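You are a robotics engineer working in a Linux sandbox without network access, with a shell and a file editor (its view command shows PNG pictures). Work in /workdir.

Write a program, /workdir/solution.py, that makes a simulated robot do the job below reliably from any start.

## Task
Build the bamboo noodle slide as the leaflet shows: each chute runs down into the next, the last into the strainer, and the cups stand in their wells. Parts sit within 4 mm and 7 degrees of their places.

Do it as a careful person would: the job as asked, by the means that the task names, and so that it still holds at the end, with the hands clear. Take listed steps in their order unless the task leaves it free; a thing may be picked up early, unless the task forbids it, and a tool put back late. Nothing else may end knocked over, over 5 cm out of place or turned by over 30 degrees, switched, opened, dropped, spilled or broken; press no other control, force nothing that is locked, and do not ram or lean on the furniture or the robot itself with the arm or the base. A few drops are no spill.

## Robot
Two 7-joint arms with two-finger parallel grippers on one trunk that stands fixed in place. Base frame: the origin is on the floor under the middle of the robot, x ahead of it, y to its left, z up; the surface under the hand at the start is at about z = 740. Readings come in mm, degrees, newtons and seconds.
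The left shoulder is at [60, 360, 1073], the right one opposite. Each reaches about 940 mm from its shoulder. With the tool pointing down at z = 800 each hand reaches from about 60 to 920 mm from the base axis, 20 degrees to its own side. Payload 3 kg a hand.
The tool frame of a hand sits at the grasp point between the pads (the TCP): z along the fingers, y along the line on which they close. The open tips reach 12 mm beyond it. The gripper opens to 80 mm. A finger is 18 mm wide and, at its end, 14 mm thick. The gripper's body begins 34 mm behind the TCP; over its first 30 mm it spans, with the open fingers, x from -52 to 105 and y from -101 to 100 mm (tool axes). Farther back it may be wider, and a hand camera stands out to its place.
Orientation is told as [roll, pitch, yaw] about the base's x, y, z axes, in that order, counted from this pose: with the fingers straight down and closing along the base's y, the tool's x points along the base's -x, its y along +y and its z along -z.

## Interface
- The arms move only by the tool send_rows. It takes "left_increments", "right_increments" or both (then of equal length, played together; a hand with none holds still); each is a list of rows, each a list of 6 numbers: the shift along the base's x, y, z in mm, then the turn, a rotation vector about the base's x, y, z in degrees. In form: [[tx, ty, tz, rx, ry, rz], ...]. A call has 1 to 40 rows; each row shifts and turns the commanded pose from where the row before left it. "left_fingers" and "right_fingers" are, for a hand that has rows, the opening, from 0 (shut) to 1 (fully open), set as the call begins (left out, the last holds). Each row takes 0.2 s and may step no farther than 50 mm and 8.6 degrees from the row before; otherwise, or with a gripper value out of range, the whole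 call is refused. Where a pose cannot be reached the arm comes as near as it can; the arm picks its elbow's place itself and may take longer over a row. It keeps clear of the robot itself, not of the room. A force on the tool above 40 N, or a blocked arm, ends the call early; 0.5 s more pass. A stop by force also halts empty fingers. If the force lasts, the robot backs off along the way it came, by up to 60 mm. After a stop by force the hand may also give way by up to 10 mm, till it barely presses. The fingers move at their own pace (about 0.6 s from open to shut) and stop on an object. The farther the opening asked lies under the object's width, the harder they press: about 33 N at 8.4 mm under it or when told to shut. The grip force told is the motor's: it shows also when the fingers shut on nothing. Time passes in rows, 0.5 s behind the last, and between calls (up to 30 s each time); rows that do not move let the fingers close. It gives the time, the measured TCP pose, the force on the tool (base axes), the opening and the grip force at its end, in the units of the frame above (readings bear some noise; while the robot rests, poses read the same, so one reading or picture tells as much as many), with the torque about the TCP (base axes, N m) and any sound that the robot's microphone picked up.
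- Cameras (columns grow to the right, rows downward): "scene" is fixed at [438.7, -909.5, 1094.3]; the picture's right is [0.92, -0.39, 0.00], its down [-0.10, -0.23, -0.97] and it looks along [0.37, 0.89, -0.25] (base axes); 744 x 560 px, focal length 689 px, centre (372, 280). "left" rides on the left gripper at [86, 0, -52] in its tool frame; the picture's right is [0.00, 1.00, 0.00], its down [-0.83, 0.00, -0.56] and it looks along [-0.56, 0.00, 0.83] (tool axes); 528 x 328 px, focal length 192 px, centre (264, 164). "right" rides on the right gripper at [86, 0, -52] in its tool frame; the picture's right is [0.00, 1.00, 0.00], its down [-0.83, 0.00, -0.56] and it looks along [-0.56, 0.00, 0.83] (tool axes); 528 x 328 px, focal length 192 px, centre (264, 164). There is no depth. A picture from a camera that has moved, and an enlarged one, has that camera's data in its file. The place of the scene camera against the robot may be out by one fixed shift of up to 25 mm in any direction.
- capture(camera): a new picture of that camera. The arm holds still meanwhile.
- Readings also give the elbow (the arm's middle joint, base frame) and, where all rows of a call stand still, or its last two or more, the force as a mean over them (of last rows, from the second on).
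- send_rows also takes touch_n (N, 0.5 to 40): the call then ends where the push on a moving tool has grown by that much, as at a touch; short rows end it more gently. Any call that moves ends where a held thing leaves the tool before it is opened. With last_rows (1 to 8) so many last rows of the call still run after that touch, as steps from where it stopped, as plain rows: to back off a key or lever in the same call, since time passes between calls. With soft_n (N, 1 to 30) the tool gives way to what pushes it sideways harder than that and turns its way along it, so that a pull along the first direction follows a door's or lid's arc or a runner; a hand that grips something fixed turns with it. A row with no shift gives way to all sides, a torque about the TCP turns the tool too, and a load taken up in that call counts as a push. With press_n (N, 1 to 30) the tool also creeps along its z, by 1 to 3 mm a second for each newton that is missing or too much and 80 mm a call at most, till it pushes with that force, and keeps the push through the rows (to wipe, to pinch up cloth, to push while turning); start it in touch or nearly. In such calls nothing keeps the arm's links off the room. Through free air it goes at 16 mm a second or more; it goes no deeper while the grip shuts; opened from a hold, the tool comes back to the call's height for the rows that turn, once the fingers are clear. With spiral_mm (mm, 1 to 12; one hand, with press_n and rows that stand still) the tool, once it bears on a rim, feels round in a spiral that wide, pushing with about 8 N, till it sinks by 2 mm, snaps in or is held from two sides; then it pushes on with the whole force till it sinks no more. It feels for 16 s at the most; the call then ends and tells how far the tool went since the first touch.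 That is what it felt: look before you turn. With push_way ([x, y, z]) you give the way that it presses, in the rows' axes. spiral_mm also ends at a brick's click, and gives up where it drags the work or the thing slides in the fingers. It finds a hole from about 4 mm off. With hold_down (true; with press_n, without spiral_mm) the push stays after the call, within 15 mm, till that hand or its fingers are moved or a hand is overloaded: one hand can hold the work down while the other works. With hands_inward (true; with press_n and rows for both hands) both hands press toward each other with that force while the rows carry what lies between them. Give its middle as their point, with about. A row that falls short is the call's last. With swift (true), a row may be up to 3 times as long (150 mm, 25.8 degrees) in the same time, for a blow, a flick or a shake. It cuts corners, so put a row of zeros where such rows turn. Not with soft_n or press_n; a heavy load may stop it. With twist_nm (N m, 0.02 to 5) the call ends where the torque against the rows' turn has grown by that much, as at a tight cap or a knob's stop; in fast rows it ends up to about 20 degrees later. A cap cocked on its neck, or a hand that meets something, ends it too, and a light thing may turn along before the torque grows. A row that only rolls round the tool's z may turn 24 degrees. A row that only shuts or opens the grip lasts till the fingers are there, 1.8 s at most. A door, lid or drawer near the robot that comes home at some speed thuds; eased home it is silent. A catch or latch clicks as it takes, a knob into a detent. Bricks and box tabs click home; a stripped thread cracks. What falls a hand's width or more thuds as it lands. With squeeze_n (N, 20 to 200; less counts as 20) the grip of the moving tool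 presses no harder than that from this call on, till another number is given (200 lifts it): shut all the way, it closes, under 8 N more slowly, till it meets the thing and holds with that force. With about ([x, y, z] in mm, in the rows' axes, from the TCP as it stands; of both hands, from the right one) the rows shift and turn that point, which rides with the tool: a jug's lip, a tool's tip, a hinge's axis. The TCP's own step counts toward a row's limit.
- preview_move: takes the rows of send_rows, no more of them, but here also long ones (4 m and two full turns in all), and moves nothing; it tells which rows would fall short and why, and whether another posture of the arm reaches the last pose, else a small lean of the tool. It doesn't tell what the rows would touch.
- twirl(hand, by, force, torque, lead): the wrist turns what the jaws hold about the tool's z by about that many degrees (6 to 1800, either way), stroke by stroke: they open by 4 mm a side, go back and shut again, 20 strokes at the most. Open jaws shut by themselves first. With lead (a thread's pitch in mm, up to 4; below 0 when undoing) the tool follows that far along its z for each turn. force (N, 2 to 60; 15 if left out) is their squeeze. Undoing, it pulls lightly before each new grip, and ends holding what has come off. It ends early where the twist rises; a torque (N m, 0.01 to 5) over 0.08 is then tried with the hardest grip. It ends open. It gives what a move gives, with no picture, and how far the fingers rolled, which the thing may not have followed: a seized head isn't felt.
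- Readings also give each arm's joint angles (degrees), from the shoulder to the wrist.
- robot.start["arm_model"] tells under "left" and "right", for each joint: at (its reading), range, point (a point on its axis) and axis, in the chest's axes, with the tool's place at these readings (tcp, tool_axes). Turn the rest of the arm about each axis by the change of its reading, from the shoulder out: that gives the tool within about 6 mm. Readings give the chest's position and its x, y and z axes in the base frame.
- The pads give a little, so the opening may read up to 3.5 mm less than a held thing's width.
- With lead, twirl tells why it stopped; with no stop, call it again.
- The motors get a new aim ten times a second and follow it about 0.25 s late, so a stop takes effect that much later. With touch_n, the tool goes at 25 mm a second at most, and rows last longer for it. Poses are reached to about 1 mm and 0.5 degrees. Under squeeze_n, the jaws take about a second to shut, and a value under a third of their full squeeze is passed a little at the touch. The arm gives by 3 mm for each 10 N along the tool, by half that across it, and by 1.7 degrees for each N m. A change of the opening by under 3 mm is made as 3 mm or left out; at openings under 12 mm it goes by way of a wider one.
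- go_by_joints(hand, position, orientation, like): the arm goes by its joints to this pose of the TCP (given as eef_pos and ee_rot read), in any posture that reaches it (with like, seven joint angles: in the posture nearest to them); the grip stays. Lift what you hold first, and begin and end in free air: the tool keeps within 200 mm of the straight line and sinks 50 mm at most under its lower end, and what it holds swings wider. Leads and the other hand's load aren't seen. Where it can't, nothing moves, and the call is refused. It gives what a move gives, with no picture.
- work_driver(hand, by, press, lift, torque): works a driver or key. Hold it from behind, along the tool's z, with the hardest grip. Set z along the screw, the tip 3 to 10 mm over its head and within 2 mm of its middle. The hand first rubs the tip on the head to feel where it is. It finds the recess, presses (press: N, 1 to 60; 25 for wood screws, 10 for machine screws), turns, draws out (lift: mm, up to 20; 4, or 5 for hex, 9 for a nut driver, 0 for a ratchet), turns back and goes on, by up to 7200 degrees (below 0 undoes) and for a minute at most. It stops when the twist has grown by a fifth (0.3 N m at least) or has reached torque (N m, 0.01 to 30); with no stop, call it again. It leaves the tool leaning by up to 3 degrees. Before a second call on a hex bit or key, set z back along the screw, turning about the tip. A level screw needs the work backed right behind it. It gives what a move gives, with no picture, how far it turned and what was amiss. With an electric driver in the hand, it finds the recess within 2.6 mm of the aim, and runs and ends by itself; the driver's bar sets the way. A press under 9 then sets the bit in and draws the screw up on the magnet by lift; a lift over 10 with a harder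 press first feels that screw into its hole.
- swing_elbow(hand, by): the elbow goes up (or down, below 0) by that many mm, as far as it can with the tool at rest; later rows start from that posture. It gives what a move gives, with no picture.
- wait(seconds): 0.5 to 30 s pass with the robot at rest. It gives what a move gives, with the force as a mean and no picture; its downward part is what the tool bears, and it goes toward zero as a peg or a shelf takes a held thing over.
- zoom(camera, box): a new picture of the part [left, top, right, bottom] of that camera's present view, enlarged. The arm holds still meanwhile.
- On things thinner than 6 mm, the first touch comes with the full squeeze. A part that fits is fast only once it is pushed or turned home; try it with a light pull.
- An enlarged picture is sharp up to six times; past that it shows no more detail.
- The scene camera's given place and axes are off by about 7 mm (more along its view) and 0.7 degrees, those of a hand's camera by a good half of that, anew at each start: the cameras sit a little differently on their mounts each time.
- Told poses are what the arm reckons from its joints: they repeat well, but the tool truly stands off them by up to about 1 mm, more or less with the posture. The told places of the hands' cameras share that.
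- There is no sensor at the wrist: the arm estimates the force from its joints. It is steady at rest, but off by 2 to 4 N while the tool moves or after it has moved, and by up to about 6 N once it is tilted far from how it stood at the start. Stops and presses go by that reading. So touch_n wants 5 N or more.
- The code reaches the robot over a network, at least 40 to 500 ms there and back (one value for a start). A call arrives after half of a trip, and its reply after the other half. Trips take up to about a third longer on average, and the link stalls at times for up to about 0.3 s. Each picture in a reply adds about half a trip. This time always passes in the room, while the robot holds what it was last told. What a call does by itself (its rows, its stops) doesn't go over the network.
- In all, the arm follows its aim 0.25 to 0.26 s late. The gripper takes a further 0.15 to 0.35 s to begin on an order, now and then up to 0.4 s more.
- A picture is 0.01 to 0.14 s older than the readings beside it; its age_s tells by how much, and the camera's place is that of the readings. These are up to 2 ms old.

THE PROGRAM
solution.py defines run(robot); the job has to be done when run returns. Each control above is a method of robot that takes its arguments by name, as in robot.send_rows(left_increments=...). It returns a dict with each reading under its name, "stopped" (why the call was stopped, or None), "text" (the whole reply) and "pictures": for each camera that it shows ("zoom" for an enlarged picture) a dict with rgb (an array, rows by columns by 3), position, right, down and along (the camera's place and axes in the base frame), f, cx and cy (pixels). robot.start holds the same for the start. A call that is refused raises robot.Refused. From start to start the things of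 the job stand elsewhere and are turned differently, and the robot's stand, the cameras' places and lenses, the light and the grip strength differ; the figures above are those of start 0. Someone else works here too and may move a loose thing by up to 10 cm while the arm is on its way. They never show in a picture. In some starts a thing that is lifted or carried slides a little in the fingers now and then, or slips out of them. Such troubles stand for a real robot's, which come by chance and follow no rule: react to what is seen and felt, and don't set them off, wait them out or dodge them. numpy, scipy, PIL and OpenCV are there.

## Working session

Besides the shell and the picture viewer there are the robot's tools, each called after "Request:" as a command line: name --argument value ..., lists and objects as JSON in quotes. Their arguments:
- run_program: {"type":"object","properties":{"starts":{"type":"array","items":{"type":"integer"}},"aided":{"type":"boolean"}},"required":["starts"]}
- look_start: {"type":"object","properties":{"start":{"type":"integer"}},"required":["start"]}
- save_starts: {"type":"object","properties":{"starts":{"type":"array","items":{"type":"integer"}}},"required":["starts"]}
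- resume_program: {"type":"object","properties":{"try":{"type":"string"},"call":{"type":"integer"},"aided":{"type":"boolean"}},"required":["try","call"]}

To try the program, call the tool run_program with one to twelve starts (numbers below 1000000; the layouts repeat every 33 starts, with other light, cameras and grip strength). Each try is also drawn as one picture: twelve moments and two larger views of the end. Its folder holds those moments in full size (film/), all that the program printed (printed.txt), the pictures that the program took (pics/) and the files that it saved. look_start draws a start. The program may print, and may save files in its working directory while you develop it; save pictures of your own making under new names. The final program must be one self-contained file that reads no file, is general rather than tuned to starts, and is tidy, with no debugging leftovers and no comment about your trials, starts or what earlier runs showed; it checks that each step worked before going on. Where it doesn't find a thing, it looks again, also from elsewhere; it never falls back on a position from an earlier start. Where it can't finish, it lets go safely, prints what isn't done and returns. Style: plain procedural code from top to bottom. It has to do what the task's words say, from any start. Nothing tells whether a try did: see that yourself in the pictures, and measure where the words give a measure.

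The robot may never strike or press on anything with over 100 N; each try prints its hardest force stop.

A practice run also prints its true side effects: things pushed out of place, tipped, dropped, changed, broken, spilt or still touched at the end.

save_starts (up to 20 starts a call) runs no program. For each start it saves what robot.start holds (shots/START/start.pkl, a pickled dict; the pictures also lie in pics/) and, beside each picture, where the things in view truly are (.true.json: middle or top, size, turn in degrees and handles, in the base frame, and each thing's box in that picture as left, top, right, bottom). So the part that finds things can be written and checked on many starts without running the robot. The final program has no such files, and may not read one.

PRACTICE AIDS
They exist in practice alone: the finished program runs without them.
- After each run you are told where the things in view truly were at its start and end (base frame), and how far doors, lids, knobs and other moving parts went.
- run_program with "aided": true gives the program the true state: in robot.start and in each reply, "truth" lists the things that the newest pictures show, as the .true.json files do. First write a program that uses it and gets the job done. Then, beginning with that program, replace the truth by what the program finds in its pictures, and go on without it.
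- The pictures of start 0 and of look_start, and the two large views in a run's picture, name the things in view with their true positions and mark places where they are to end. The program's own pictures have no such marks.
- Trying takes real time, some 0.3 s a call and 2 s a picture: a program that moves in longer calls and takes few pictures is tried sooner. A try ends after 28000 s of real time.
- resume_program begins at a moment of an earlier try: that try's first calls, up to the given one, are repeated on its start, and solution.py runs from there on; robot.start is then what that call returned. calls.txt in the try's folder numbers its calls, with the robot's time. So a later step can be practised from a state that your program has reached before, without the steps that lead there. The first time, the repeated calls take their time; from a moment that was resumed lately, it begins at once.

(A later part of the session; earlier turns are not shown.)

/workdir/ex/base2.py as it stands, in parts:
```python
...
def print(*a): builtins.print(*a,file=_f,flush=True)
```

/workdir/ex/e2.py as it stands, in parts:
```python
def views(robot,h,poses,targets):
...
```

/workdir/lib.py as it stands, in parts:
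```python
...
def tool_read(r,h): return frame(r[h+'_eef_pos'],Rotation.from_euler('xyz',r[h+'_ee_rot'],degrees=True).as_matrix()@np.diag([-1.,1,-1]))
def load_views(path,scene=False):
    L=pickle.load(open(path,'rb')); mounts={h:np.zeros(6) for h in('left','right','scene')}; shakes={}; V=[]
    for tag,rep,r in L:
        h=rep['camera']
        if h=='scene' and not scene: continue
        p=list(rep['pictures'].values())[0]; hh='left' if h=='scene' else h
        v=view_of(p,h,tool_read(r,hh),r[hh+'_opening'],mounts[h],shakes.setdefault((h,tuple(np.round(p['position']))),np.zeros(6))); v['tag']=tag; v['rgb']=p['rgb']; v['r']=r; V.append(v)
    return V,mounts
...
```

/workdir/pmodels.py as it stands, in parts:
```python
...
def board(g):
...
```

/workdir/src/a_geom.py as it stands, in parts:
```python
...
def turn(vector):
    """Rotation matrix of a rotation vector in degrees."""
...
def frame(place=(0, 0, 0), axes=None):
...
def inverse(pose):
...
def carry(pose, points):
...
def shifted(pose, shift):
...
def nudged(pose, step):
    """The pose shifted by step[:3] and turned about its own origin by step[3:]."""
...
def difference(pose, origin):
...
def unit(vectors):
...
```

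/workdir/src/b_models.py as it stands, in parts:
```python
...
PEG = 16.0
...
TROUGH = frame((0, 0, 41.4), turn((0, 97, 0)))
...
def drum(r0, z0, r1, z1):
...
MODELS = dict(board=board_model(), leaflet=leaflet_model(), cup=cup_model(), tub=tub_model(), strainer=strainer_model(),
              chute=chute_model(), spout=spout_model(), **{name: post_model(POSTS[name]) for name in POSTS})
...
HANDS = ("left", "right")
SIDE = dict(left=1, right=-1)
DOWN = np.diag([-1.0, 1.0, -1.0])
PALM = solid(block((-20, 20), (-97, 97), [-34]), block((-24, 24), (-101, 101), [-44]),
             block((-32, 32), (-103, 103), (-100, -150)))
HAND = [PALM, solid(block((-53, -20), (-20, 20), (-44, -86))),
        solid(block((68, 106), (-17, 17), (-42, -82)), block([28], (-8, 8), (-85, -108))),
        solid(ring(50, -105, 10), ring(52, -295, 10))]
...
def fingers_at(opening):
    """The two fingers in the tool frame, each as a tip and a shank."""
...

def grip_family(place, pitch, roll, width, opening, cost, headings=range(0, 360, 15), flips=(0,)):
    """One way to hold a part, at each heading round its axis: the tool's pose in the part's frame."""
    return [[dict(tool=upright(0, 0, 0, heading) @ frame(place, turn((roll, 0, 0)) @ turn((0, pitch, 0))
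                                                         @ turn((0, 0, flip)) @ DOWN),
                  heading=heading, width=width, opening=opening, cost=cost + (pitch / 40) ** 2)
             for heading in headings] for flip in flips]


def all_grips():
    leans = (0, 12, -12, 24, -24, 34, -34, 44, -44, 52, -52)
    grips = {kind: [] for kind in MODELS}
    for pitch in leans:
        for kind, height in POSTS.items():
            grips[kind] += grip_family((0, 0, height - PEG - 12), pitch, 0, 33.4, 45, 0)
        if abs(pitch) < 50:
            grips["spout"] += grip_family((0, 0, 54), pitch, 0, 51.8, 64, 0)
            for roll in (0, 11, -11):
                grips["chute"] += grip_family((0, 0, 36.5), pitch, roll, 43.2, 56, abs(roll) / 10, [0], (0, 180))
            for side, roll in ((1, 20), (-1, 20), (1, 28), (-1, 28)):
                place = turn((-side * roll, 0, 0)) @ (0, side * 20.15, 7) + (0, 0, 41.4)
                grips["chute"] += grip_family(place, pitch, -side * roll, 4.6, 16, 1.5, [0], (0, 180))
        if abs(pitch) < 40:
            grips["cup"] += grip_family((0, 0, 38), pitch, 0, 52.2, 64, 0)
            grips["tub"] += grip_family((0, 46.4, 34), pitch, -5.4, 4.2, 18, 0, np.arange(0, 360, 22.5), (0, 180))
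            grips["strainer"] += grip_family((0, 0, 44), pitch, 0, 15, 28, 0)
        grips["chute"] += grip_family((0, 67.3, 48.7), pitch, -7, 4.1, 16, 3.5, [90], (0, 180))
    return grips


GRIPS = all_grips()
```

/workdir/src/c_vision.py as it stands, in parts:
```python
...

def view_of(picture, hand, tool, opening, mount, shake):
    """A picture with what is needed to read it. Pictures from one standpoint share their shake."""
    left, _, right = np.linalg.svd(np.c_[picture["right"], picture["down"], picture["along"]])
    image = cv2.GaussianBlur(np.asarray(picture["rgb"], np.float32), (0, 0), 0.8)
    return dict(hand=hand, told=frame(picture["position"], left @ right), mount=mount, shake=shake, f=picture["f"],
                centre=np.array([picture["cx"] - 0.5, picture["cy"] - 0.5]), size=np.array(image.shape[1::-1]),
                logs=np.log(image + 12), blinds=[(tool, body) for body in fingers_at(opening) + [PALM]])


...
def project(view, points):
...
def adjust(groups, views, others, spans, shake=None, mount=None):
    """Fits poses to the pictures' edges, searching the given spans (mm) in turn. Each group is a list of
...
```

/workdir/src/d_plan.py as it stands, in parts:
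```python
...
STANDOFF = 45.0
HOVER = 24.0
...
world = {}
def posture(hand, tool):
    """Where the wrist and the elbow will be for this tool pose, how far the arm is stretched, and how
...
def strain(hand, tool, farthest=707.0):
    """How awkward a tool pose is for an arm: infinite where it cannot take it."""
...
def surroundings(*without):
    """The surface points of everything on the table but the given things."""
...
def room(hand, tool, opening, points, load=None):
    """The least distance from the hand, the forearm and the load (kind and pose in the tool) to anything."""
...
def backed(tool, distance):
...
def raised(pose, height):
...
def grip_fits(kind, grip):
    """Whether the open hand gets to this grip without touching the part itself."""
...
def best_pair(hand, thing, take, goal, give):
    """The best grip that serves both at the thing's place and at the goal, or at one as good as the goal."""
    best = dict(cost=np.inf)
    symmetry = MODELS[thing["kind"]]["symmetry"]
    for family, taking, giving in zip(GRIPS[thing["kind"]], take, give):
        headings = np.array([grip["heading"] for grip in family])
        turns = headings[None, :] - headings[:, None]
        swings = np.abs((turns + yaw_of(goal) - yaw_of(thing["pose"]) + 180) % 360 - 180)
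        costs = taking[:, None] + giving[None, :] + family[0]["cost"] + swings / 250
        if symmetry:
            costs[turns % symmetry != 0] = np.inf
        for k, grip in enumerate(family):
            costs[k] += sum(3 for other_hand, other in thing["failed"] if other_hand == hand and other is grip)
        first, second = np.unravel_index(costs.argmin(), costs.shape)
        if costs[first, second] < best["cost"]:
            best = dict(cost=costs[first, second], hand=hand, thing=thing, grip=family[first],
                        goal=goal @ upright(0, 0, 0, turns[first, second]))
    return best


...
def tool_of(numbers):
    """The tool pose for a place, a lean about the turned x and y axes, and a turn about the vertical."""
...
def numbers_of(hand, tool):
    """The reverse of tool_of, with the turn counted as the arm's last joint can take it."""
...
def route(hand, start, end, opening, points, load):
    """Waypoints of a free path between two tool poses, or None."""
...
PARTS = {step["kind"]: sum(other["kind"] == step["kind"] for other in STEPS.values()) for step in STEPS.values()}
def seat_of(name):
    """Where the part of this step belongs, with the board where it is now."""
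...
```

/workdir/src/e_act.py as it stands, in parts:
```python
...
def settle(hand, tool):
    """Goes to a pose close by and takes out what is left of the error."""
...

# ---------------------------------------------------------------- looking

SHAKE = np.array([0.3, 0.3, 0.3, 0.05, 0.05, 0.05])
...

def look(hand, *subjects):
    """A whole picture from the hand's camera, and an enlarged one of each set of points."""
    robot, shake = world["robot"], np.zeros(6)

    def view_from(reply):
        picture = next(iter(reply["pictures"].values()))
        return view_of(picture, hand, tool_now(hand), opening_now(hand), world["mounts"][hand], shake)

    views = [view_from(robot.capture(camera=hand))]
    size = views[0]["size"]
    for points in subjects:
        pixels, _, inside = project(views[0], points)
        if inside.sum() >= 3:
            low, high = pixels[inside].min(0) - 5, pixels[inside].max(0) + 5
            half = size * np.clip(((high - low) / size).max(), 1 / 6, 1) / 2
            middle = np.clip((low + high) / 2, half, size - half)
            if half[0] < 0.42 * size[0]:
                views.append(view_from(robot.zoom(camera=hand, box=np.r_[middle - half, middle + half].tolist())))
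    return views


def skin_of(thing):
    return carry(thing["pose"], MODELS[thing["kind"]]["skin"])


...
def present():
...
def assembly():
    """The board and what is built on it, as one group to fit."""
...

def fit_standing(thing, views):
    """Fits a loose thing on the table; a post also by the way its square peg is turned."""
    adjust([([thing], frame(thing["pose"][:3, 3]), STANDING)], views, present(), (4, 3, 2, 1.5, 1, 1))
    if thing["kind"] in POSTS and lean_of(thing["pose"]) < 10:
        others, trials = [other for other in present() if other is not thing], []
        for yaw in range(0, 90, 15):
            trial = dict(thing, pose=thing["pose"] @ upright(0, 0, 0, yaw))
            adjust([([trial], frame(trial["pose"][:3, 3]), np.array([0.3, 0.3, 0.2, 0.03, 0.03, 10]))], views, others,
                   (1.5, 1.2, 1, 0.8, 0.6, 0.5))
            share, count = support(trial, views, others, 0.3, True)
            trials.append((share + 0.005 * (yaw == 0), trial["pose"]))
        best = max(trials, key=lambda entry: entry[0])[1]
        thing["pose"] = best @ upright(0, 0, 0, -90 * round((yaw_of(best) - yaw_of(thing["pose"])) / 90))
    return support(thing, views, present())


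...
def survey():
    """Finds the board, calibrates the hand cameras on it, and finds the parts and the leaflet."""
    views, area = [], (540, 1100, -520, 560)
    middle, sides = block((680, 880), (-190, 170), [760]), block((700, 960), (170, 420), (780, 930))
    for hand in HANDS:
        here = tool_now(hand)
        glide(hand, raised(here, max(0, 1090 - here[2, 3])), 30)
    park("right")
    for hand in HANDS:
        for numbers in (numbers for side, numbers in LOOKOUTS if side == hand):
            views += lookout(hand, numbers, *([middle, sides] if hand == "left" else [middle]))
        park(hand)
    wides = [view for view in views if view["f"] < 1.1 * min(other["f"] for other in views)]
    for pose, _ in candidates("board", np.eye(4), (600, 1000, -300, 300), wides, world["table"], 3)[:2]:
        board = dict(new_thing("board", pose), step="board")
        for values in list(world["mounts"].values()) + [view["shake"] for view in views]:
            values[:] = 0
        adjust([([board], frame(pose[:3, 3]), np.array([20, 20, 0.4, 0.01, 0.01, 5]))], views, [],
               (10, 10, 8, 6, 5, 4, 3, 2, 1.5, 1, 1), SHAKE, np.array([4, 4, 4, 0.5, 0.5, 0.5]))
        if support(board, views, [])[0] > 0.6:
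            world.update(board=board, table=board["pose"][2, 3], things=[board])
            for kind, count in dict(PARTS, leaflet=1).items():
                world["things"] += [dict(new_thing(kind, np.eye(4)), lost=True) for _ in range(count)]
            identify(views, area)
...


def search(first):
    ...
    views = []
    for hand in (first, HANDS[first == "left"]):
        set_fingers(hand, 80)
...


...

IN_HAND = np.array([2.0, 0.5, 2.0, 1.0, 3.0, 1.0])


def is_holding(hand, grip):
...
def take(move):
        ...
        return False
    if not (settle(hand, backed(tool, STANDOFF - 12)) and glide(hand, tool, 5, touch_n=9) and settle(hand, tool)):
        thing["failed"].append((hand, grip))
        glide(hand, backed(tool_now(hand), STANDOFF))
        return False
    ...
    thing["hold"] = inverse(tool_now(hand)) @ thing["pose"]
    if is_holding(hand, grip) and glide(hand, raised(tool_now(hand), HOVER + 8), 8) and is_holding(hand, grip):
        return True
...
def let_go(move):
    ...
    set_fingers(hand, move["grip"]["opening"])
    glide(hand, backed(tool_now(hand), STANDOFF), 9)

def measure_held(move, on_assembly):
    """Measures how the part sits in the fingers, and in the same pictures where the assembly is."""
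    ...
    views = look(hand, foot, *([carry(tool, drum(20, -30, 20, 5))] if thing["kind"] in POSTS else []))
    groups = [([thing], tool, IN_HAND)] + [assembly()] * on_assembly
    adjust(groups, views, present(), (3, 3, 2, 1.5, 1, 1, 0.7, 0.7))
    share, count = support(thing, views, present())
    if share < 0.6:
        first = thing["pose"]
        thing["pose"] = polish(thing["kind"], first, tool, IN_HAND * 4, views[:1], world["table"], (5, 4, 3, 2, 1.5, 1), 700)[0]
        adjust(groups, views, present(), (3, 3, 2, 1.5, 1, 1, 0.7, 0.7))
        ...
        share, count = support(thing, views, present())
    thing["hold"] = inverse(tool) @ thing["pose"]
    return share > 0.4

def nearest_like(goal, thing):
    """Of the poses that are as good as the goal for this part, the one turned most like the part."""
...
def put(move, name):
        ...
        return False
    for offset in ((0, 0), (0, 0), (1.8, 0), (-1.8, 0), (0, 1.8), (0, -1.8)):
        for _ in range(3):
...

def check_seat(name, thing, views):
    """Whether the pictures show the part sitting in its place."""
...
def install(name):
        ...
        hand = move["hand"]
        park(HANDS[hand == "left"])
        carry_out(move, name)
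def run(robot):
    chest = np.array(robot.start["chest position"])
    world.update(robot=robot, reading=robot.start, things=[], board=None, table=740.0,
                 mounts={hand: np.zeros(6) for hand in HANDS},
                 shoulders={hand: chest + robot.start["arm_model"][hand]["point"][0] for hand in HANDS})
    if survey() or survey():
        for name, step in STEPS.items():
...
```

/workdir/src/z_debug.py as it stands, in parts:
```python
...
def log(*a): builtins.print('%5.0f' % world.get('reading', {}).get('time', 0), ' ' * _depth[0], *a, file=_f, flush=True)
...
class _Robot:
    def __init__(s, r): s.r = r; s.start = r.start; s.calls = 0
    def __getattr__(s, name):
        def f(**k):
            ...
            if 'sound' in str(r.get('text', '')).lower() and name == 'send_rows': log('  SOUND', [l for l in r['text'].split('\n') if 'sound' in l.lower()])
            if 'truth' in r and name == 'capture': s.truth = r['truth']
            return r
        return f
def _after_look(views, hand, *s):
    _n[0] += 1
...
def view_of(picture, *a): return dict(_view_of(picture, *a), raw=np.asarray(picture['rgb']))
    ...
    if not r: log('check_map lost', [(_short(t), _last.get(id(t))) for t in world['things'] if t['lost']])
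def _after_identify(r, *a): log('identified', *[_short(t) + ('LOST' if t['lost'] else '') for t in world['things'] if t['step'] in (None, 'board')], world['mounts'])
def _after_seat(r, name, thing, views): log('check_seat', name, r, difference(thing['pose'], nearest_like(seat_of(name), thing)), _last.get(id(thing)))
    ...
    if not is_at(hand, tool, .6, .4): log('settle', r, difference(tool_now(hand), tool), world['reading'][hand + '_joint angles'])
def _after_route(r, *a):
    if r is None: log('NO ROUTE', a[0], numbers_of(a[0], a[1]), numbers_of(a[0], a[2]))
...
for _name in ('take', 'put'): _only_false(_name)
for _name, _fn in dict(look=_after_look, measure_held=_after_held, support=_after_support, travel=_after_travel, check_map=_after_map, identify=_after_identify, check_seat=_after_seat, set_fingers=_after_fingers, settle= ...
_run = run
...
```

```bash
cd /workdir && python3 - <<'EOF'
s=open('src/e_act.py').read()
a=s.index("STILL = "); b=s.index("# ---------------------------------------------------------------- looking")
s=s[:a]+'''PARKING = {hand: tool_of(np.array([660, 510 * SIDE[hand], 1075, 0, -25, -80.0 * SIDE[hand]])) for hand in HANDS}


def other_hand(hand):
    return HANDS[hand == "left"]


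def tool_now(hand):
    reading = world["reading"]
    axes = Rotation.from_euler("xyz", reading[hand + "_ee_rot"], degrees=True).as_matrix()
    return frame(reading[hand + "_eef_pos"], axes @ DOWN)


def opening_now(hand):
    return world["reading"][hand + "_opening"]


def is_at(hand, tool, shift, angle):
    off = difference(tool_now(hand), tool)
    return np.linalg.norm(off[:3]) < shift and np.linalg.norm(off[3:]) < angle


def send(hand, poses, **options):
    """Leads the commanded pose through the given poses, a row each; False if something stopped it."""
    for first in range(0, len(poses), 40):
        chain = [world["aims"][hand]] + poses[first:first + 40]
        rows = [difference(after, before).tolist() for before, after in zip(chain, chain[1:])]
        world["reading"] = world["robot"].send_rows(**{hand + "_increments": rows}, **options)
        world["aims"][hand] = chain[-1]
        if world["reading"]["stopped"]:
            start, way = chain[1][:3, 3], unit(chain[-1][:3, 3] - chain[1][:3, 3])
            world["aims"][hand] = frame(start + way * (way @ (tool_now(hand)[:3, 3] - start)), chain[-1][:3, :3])
            break
    if not is_at(hand, world["aims"][hand], 3.5, 2):
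        world["aims"][hand] = tool_now(hand)
    return not world["reading"]["stopped"]


def poses_between(a, b, pace):
    count = max(1, int(np.ceil(max(np.linalg.norm(b[:3] - a[:3]) / pace,
                                   (np.linalg.norm(b[3:5] - a[3:5]) + abs(b[5] - a[5])) / min(7.5, pace / 2)))))
    return [tool_of(a + (b - a) * k / count) for k in range(1, count + 1)]


def glide(hand, tool, pace=15.0, **options):
    """A short straight move."""
    a, b = numbers_of(hand, world["aims"][hand]), numbers_of(hand, tool)
    b[5] = a[5] + (b[5] - a[5] + 180) % 360 - 180
    return send(hand, poses_between(a, b, pace) + [tool] * ("touch_n" not in options), **options)


def feel_to(hand, start, end, point, pace, touch):
    """Goes to start and from there to end by touch, making up for what a point of the tool was off at start."""
    if not glide(hand, start) or not is_at(hand, start, 4, 2):
        return False
    off = carry(start, point) - carry(tool_now(hand), point)
    off *= np.linalg.norm(off) > 0.6
    count = int(np.linalg.norm(end[:3, 3] - start[:3, 3]) / pace) + 1
    poses = [shifted(start, off + (end[:3, 3] - start[:3, 3]) * k / count) for k in range(count + 1)]
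    return send(hand, poses, touch_n=touch)


def set_fingers(hand, opening):
    send(hand, [world["aims"][hand]], **{hand + "_fingers": opening / 80})


def travel(hand, tool, load=None):
    """Goes to a pose by a free path."""
    held = None if load is None else (load["kind"], load["hold"])
    path = route(hand, world["aims"][hand], tool, opening_now(hand), surroundings(load), held)
    if path is None:
        return False
    poses = [pose for a, b in zip(path, path[1:]) for pose in poses_between(a, b, 38 if load is None else 30) + [tool_of(b)]]
    if not send(hand, poses + [tool]):
        return False
    return is_at(hand, tool, 3.5, 2) or is_at(hand, tool, 15, 6) and glide(hand, tool) and is_at(hand, tool, 3.5, 2)


def is_contorted(hand):
    joints = world["reading"][hand + "_joint angles"]
    return max(abs(joints[0]), abs(joints[2])) > 70 or abs(joints[4]) > 100


def park(hand):
    """Takes an arm back to its own side, from where its camera watches the board."""
    if not is_at(hand, PARKING[hand], 10, 10):
        set_fingers(hand, max(opening_now(hand), 60) if room(hand, tool_now(hand), 60, surroundings()) > 5 else opening_now(hand))
        if not travel(hand, PARKING[hand]):
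            return False
    if is_contorted(hand):
        reading = world["reading"]
        try:
            world["reading"] = world["robot"].go_by_joints(hand=hand, position=reading[hand + "_eef_pos"],
                                                           orientation=reading[hand + "_ee_rot"], like=[-15, 15, 0, 100, 0, 60, -100])
            world["aims"][hand] = tool_now(hand)
        except world["robot"].Refused:
            pass
    return True


'''+s[b:]
a=s.index("def look("); b=s.index("def skin_of")
s=s[:a]+'''def look(hand, *subjects, whole=True):
    """A whole picture from the hand's camera, and an enlarged one of each set of points."""
    robot, shake, camera = world["robot"], np.zeros(6), world["cameras"][hand]
    replies = [robot.capture(camera=hand)] if whole else []
    for points in subjects:
        pixels, _, inside = project(dict(camera, told=tool_now(hand) @ camera["told"]), points)
        if inside.sum() >= 3:
            low, high = pixels[inside].min(0) - 5, pixels[inside].max(0) + 5
            half = camera["size"] * np.clip(((high - low) / camera["size"]).max(), 1 / 6, 1) / 2
            middle = np.clip((low + high) / 2, half, camera["size"] - half)
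            if half[0] < 0.42 * camera["size"][0] or not whole:
                replies.append(robot.zoom(camera=hand, box=np.r_[middle - half, middle + half].tolist()))
    other = other_hand(hand)
    blinds = [(tool_now(hand), body) for body in fingers_at(opening_now(hand)) + [PALM]]
    blinds += [(tool_now(other), body) for body in fingers_at(opening_now(other)) + HAND]
    return [view_of(next(iter(reply["pictures"].values())), camera["mount"], shake, blinds) for reply in replies]


'''+s[b:]
s=s.replace('''def fit_standing(thing, views):
    """Fits a loose thing on the table; a post also by the way its square peg is turned."""''','''def fit_standing(thing, views, loyalty=0.1):
    """Fits a loose thing on the table; a post also by the way its square peg is turned, keeping to
    the known turn unless another fits better by more than the loyalty."""''').replace("share + 0.005 * (yaw == 0)","share + loyalty * (yaw == 0)").replace("                fit_standing(thing, views)\n","                fit_standing(thing, views, 0)\n")
s=s.replace('''list(world["mounts"].values()) + [view''','''[camera["mount"] for camera in world["cameras"].values()] + [view''')
s=s.replace('HANDS[first == "left"]','other_hand(first)').replace('park(HANDS[hand == "left"])','park(other_hand(hand))\n        if is_contorted(hand):\n            park(hand)')
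s=s.replace('''IN_HAND = np.array([2.0, 0.5, 2.0, 1.0, 3.0, 1.0])
''','''CLASPED = np.array([2.0, 0.7, 2.0, 1.0, 3.0, 1.0])
PINCHED = np.array([2.0, 1.0, 2.0, 3.0, 4.0, 4.0])
TRIES = [(0, 0), (0, 0), (-2, 0), (2, 0), (0, 2), (0, -2), (-3.5, 0), (3.5, 0)]
''')
s=s.replace('''    if not (settle(hand, backed(tool, STANDOFF - 12)) and glide(hand, tool, 5, touch_n=9) and settle(hand, tool)):''','''    if not (feel_to(hand, backed(tool, STANDOFF - 12), tool, (0, 0, 0), 5, 9) and is_at(hand, tool, 3, 2)):''')
s=s.replace("glide(hand, backed(tool_now(hand), STANDOFF))","glide(hand, backed(tool, STANDOFF))")
s=s.replace('''    if is_holding(hand, grip) and glide(hand, raised(tool_now(hand), HOVER + 8), 8)''','''    if is_holding(hand, grip) and glide(hand, raised(world["aims"][hand], HOVER + 8), 8)''')
s=s.replace("    glide(hand, backed(tool_now(hand), STANDOFF), 9)","    glide(hand, backed(world[\"aims\"][hand], STANDOFF), 9)")
s=s.replace('''    groups = [([thing], tool, IN_HAND)] + [assembly()] * on_assembly
    adjust(groups, views, present(), (3, 3, 2, 1.5, 1, 1, 0.7, 0.7))
''','''    leeway = PINCHED if move["grip"]["width"] < 10 else CLASPED
    groups = [([thing], tool, leeway)] + [assembly()] * on_assembly
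    if on_assembly and MODELS[thing["kind"]]["symmetry"]:
        views += look(other_hand(hand), carry(thing["pose"], drum(70, -60, 70, 60)), whole=False)
    adjust(groups, views, present(), (3, 3, 2, 1.5, 1, 1, 0.7, 0.7), SHAKE)
''').replace("IN_HAND * 4","leeway * 3").replace('''        adjust(groups, views, present(), (3, 3, 2, 1.5, 1, 1, 0.7, 0.7))
''','''        adjust(groups, views, present(), (3, 3, 2, 1.5, 1, 1, 0.7, 0.7), SHAKE)
''').replace('''    thing["hold"] = inverse(tool) @ thing["pose"]
    return share''','''    thing["hold"] = inverse(nudged(tool, np.zeros(6))) @ thing["pose"]
    return share''')
s=s.replace('''    thing["hold"] = inverse(nudged(tool, np.zeros(6))) @ thing["pose"]
''','''    unshake = views[0]["told"] @ inverse(nudged(views[0]["told"], views[0]["shake"]))
    for member in (member for group in groups for member in group[0]):
        member["pose"] = unshake @ member["pose"]
    thing["hold"] = inverse(tool) @ thing["pose"]
''')
a=s.index("    for offset in ((0, 0)"); b=s.index("def check_seat")
s=s[:a]+'''    for offset in TRIES:
        for _ in range(3):
            if not is_holding(hand, move["grip"]):
                return False
            measure_held(move, move["final"])
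            goal = shifted(nearest_like(seat_of(name) if move["final"] else move["goal"], thing), (*offset, 0))
            tool = goal @ inverse(thing["hold"])
            if strain(hand, tool, 714) == np.inf or room(hand, tool, move["grip"]["width"], surroundings(thing)) < 0:
                return False
            if is_at(hand, raised(tool, HOVER), 5, 1.8):
                break
            glide(hand, raised(tool, HOVER))
        feel_to(hand, raised(tool, PEG + 5), raised(tool, -3), thing["hold"][:3, 3], 2.2, 7)
        if not is_holding(hand, move["grip"]):
            return False
        if (tool_now(hand) @ thing["hold"])[2, 3] - goal[2, 3] < 3.5:
            return True
        glide(hand, raised(tool, HOVER), 6)
    return False


'''+s[b:]
s=s.replace('''    world.update(robot=robot, reading=robot.start, things=[], board=None, table=740.0,
                 mounts={hand: np.zeros(6) for hand in HANDS},
                 shoulders={hand: chest + robot.start["arm_model"][hand]["point"][0] for hand in HANDS})
''','''    world.update(robot=robot, reading=robot.start, things=[], board=None, table=740.0, cameras={}, aims={},
                 shoulders={hand: chest + robot.start["arm_model"][hand]["point"][0] for hand in HANDS})
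    for hand in HANDS:
        camera = view_of(robot.start["pictures"][hand], np.zeros(6), np.zeros(6), [])
        world["cameras"][hand] = dict(camera, told=inverse(tool_now(hand)) @ camera["told"])
        world["aims"][hand] = tool_now(hand)
''')
open('src/e_act.py','w').write(s)
s=open('src/c_vision.py').read()
s=s.replace("def view_of(picture, hand, tool, opening, mount, shake):","def view_of(picture, mount, shake, blinds):").replace("dict(hand=hand, told=","dict(told=").replace("blinds=[(tool, body) for body in fingers_at(opening) + [PALM]])","blinds=blinds)")
open('src/c_vision.py','w').write(s)
s=open('src/b_models.py').read()
s=s.replace('''                place = turn((-side * roll, 0, 0)) @ (0, side * 20.15, 7) + (0, 0, 41.4)
                grips["chute"] += grip_family(place, pitch, -side * roll, 4.6, 16, 1.5, [0], (0, 180))''','''                wall = TROUGH @ frame(axes=turn((0, -90, 0)) @ turn((-side * roll, 0, 0))) @ frame((0, side * 20.15, 7))
                grips["chute"] += grip_family(wall, pitch - 7, 4.6, 16, 1.5, [0], (0, 180))''')
s=s.replace('''def grip_family(place, pitch, roll, width, opening, cost, headings=range(0, 360, 15), flips=(0,)):''','''def grip_family(spot, pitch, width, opening, cost, headings=range(0, 360, 15), flips=(0,)):''')
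s=s.replace('''@ frame(place, turn((roll, 0, 0)) @ turn((0, pitch, 0))
                                                         @ turn((0, 0, flip)) @ DOWN),''','''@ spot @ frame(axes=turn((0, pitch, 0)) @ turn((0, 0, flip)) @ DOWN),''')
s=s.replace("grip_family((0, 0, height - PEG - 12), pitch, 0, ","grip_family(frame((0, 0, height - PEG - 12)), pitch, ")
s=s.replace("grip_family((0, 0, 54), pitch, 0, ","grip_family(frame((0, 0, 54)), pitch, ")
s=s.replace("grip_family((0, 0, 36.5), pitch, roll, ","grip_family(frame((0, 0, 36.5), turn((roll, 0, 0))), pitch, ")
s=s.replace("grip_family((0, 0, 38), pitch, 0, 52.2","grip_family(frame((0, 0, 38)), pitch, 51.8")
s=s.replace("grip_family((0, 46.4, 34), pitch, -5.4, ","grip_family(frame((0, 46.4, 34), turn((-5.4, 0, 0))), pitch, ")
s=s.replace("grip_family((0, 0, 44), pitch, 0, ","grip_family(frame((0, 0, 44)), pitch, ")
s=s.replace("grip_family((0, 67.3, 48.7), pitch, -7, ","grip_family(frame((0, 67.3, 48.7), turn((7, 0, 0))), pitch, ")
open('src/b_models.py','w').write(s)
s=open('src/d_plan.py').read()
s=s.replace("for other_hand, other in thing[\"failed\"] if other_hand == hand and other is grip","for used, failed in thing[\"failed\"] if used == hand and failed is grip")
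open('src/d_plan.py','w').write(s)
s=open('src/z_debug.py').read()
s=s.replace(", world['mounts'])",", [c['mount'] for c in world['cameras'].values()])").replace("def _after_look(views, hand, *s):","def _after_look(views, hand, *s, **k):").replace(" settle=_after_settle,"," feel_to=_after_feel,")
s=s.replace('''def _after_route''','''def _after_feel(r, hand, start, end, point, *a):
    log('felt', r, 'off at point', carry(tool_now(hand), point) - carry(end, point), 'track', difference(tool_now(hand), world['aims'][hand]))
def _after_route''')
s=s.replace("    def __init__(s, r): s.r = r;","    def __init__(s, r): s.Refused = r.Refused; s.r = r;").replace("            if 'truth' in r and","            if name == 'go_by_joints': log('NOTE go_by_joints', r[k['hand'] + '_joint angles'])\n            if 'truth' in r and")
open('src/z_debug.py','w').write(s)
s=open('lib.py').read()
s=s.replace("v=view_of(p,h,tool_read(r,hh),r[hh+'_opening'],mounts[h],shakes.setdefault((h,tuple(np.round(p['position']))),np.zeros(6)));","v=view_of(p,mounts[h],shakes.setdefault((h,tuple(np.round(p['position']))),np.zeros(6)),[(tool_read(r,hh),b) for b in fingers_at(r[hh+'_opening'])+[PALM]]); v['hand']=h;")
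s+='''
def load_look(run,n):
    d=pickle.load(open('/workdir/runs/%s/look%03d.pkl'%(run,n),'rb'))
    for v in d['views']:
        v['rgb']=np.ascontiguousarray(cv2.imdecode(v['jpg'],1)[...,::-1]); v['logs']=np.log(cv2.GaussianBlur(v['rgb'].astype(np.float32),(0,0),.8)+12)
    for t in d['things']: t['failed']=[]
    b=[t for t in d['things'] if t['kind']=='board']
    world.update(things=d['things'],table=d['table'],board=b[0] if b else None,reading=d['reading'],shoulders={h:np.array([60,360*SIDE[h],1073.]) for h in HANDS})
    return d
'''
open('lib.py','w').write(s)
EOF
python3 - <<'EOF'
exec(open('/workdir/lib.py').read())
for f in GRIPS['chute'][:16:2]+GRIPS['chute'][14:16]:
    g=f[0]; print(g['width'],g['tool'][:3,3],g['tool'][:3,2],g['tool'][:3,1],grip_fits('chute',g))
print({k:(sum(grip_fits(k,g) for f in GRIPS[k] for g in f),sum(len(f) for f in GRIPS[k])) for k in PARTS})
print([(int(f[0]['width']*10),int(np.degrees(np.arccos(min(1,-f[0]['tool'][2,2]))))) for f in GRIPS['chute'] if not grip_fits('chute',f[0])])
world['shoulders']={h:np.array([60,360*SIDE[h],1073.]) for h in HANDS}
print([(posture(h,PARKING[h]),strain(h,PARKING[h])) for h in HANDS])
EOF
```

```text
43.2 [ 0.   0.  36.5] [ 0.  0. -1.] [0. 1. 0.] True
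43.2 [ 0.   0.  36.5] [ 0.    0.19 -0.98] [0.   0.98 0.19] True
43.2 [ 0.   0.  36.5] [ 0.   -0.19 -0.98] [ 0.    0.98 -0.19] True
4.6 [-0.04 21.33 41.09] [ 0.01 -0.34 -0.94] [-0.04  0.94 -0.34] True
4.6 [ -0.04 -21.33  41.09] [ 0.01  0.34 -0.94] [0.04 0.94 0.34] True
4.6 [-0.4  21.08 38.15] [ 0.01 -0.47 -0.88] [-0.06  0.88 -0.47] True
4.6 [ -0.4  -21.08  38.15] [ 0.01  0.47 -0.88] [0.06 0.88 0.47] True
4.1 [-67.3   0.   48.7] [-0.12  0.   -0.99] [-0.99  0.    0.12] True
4.1 [-67.3   0.   48.7] [-0.12  0.   -0.99] [-0.99  0.    0.12] True
4.1 [-67.3   0.   48.7] [-0.12  0.   -0.99] [ 0.99 -0.   -0.12] True
{'tub': (224, 224), 'strainer': (168, 168), 'cup': (168, 168), 'post 1': (264, 264), 'post 2': (264, 264), 'post 3': (264, 264), 'post 4': (264, 264), 'post 5': (264, 264), 'chute': (132, 148), 'spout': (216, 216)}
[(432, 34), (432, 35), (432, 35), (46, 38), (46, 38), (46, 42), (46, 42), (432, 43), (432, 45), (432, 45), (432, 45), (432, 45), (46, 47), (46, 47), (46, 49), (46, 49)]
[((array([ 560.59,  571.06, 1267.31]), array([ 208.26,  422.51, 1357.22]), np.float64(576.9719888247772), np.float64(97.2673783346977)), 0.0), ((array([ 560.59, -571.06, 1267.31]), array([ 208.26, -422.51, 1357.22]), np.float64(576.9719888247772), np.float64(97.2673783346977)), 0.0)]
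```

```bash
cd /workdir && ls -la . src runs && wc -l src/*.py && cat build.sh
```

```text
.:
total 180
drwxr-xr-x 10 agent agent  4096 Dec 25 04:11 .
drwxr-xr-x 22 root  root   4096 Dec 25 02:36 ..
drwxr-xr-x  2 agent agent  4096 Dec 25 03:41 __pycache__
-rw-r--r--  1 agent agent  1288 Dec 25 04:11 brief.py
-rwxr-xr-x  1 agent agent   204 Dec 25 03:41 build.sh
drwxr-xr-x  2 agent agent  4096 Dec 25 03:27 ex
-rw-r--r--  1 agent agent  2248 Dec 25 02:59 geo_x.npy
-rw-r--r--  1 agent agent  6423 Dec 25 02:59 geofit.py
drwxr-xr-x  3 agent agent  4096 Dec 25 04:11 keep
-rw-r--r--  1 agent agent   897 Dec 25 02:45 lay.py
-rw-r--r--  1 agent agent  3269 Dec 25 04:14 lib.py
-rw-r--r--  1 agent agent   678 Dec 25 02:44 montage.py
drwxr-xr-x  2 agent agent  4096 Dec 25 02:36 pics
-rw-r--r--  1 agent agent  4543 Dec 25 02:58 pmodels.py
drwxr-xr-x 18 agent agent  4096 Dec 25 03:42 runs
drwxr-xr-x 22 agent agent  4096 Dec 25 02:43 shots
-rw-r--r--  1 agent agent   442 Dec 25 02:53 showlog.py
-rw-r--r--  1 agent agent 69524 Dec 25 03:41 solution.py
drwxr-xr-x  2 agent agent  4096 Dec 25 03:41 src
drwxr-xr-x  3 agent agent  4096 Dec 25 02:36 start0
-rw-r--r--  1 agent agent   899 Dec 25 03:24 t1.py
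-rw-r--r--  1 agent agent  1682 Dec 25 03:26 t2.py
-rw-r--r--  1 agent agent  1458 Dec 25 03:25 t3.py
-rw-r--r--  1 agent agent  1109 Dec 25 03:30 t4.py
-rw-r--r--  1 agent agent  1921 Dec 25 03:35 t5.py
-rw-r--r--  1 agent agent   703 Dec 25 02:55 tri.py

runs:
total 72
drwxr-xr-x 18 agent agent 4096 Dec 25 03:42 .
drwxr-xr-x 10 agent agent 4096 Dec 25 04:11 ..
drwxr-xr-x  3 agent agent 4096 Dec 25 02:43 002_start1
drwxr-xr-x  4 agent agent 4096 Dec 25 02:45 003_start0
drwxr-xr-x  4 agent agent 4096 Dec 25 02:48 004_start0
drwxr-xr-x  4 agent agent 4096 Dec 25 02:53 005_start0
drwxr-xr-x  4 agent agent 4096 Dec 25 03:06 006_start1
drwxr-xr-x  4 agent agent 4096 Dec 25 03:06 006_start10
drwxr-xr-x  4 agent agent 4096 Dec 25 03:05 006_start11
drwxr-xr-x  4 agent agent 4096 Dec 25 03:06 006_start12
drwxr-xr-x  4 agent agent 4096 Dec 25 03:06 006_start14
drwxr-xr-x  4 agent agent 4096 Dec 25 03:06 006_start2
drwxr-xr-x  4 agent agent 4096 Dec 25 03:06 006_start5
drwxr-xr-x  4 agent agent 4096 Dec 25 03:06 006_start8
drwxr-xr-x  4 agent agent 4096 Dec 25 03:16 007_start0
drwxr-xr-x  4 agent agent 4096 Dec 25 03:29 008_start0
drwxr-xr-x  4 agent agent 4096 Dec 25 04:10 009_start0
drwxr-xr-x  4 agent agent 4096 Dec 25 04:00 009_start3

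src:
total 96
drwxr-xr-x  2 agent agent  4096 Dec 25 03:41 .
drwxr-xr-x 10 agent agent  4096 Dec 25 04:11 ..
-rw-r--r--  1 agent agent   485 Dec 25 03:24 0_head.py
-rw-r--r--  1 agent agent  4690 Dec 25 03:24 a_geom.py
-rw-r--r--  1 agent agent 10233 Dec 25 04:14 b_models.py
-rw-r--r--  1 agent agent 14692 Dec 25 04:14 c_vision.py
-rw-r--r--  1 agent agent 15356 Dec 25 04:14 d_plan.py
-rw-r--r--  1 agent agent 21323 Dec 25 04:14 e_act.py
-rw-r--r--  1 agent agent  5842 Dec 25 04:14 z_debug.py
   11 src/0_head.py
  126 src/a_geom.py
  188 src/b_models.py
  261 src/c_vision.py
  301 src/d_plan.py
  454 src/e_act.py
   81 src/z_debug.py
 1422 total
#!/bin/bash
# build.sh [debug]
cd /workdir
if [ "$1" = debug ]; then cat src/[0-9a-z]*.py > solution.py; else cat src/[0-9a-y]*.py > solution.py; fi
python3 -m py_compile solution.py && wc -l solution.py
```

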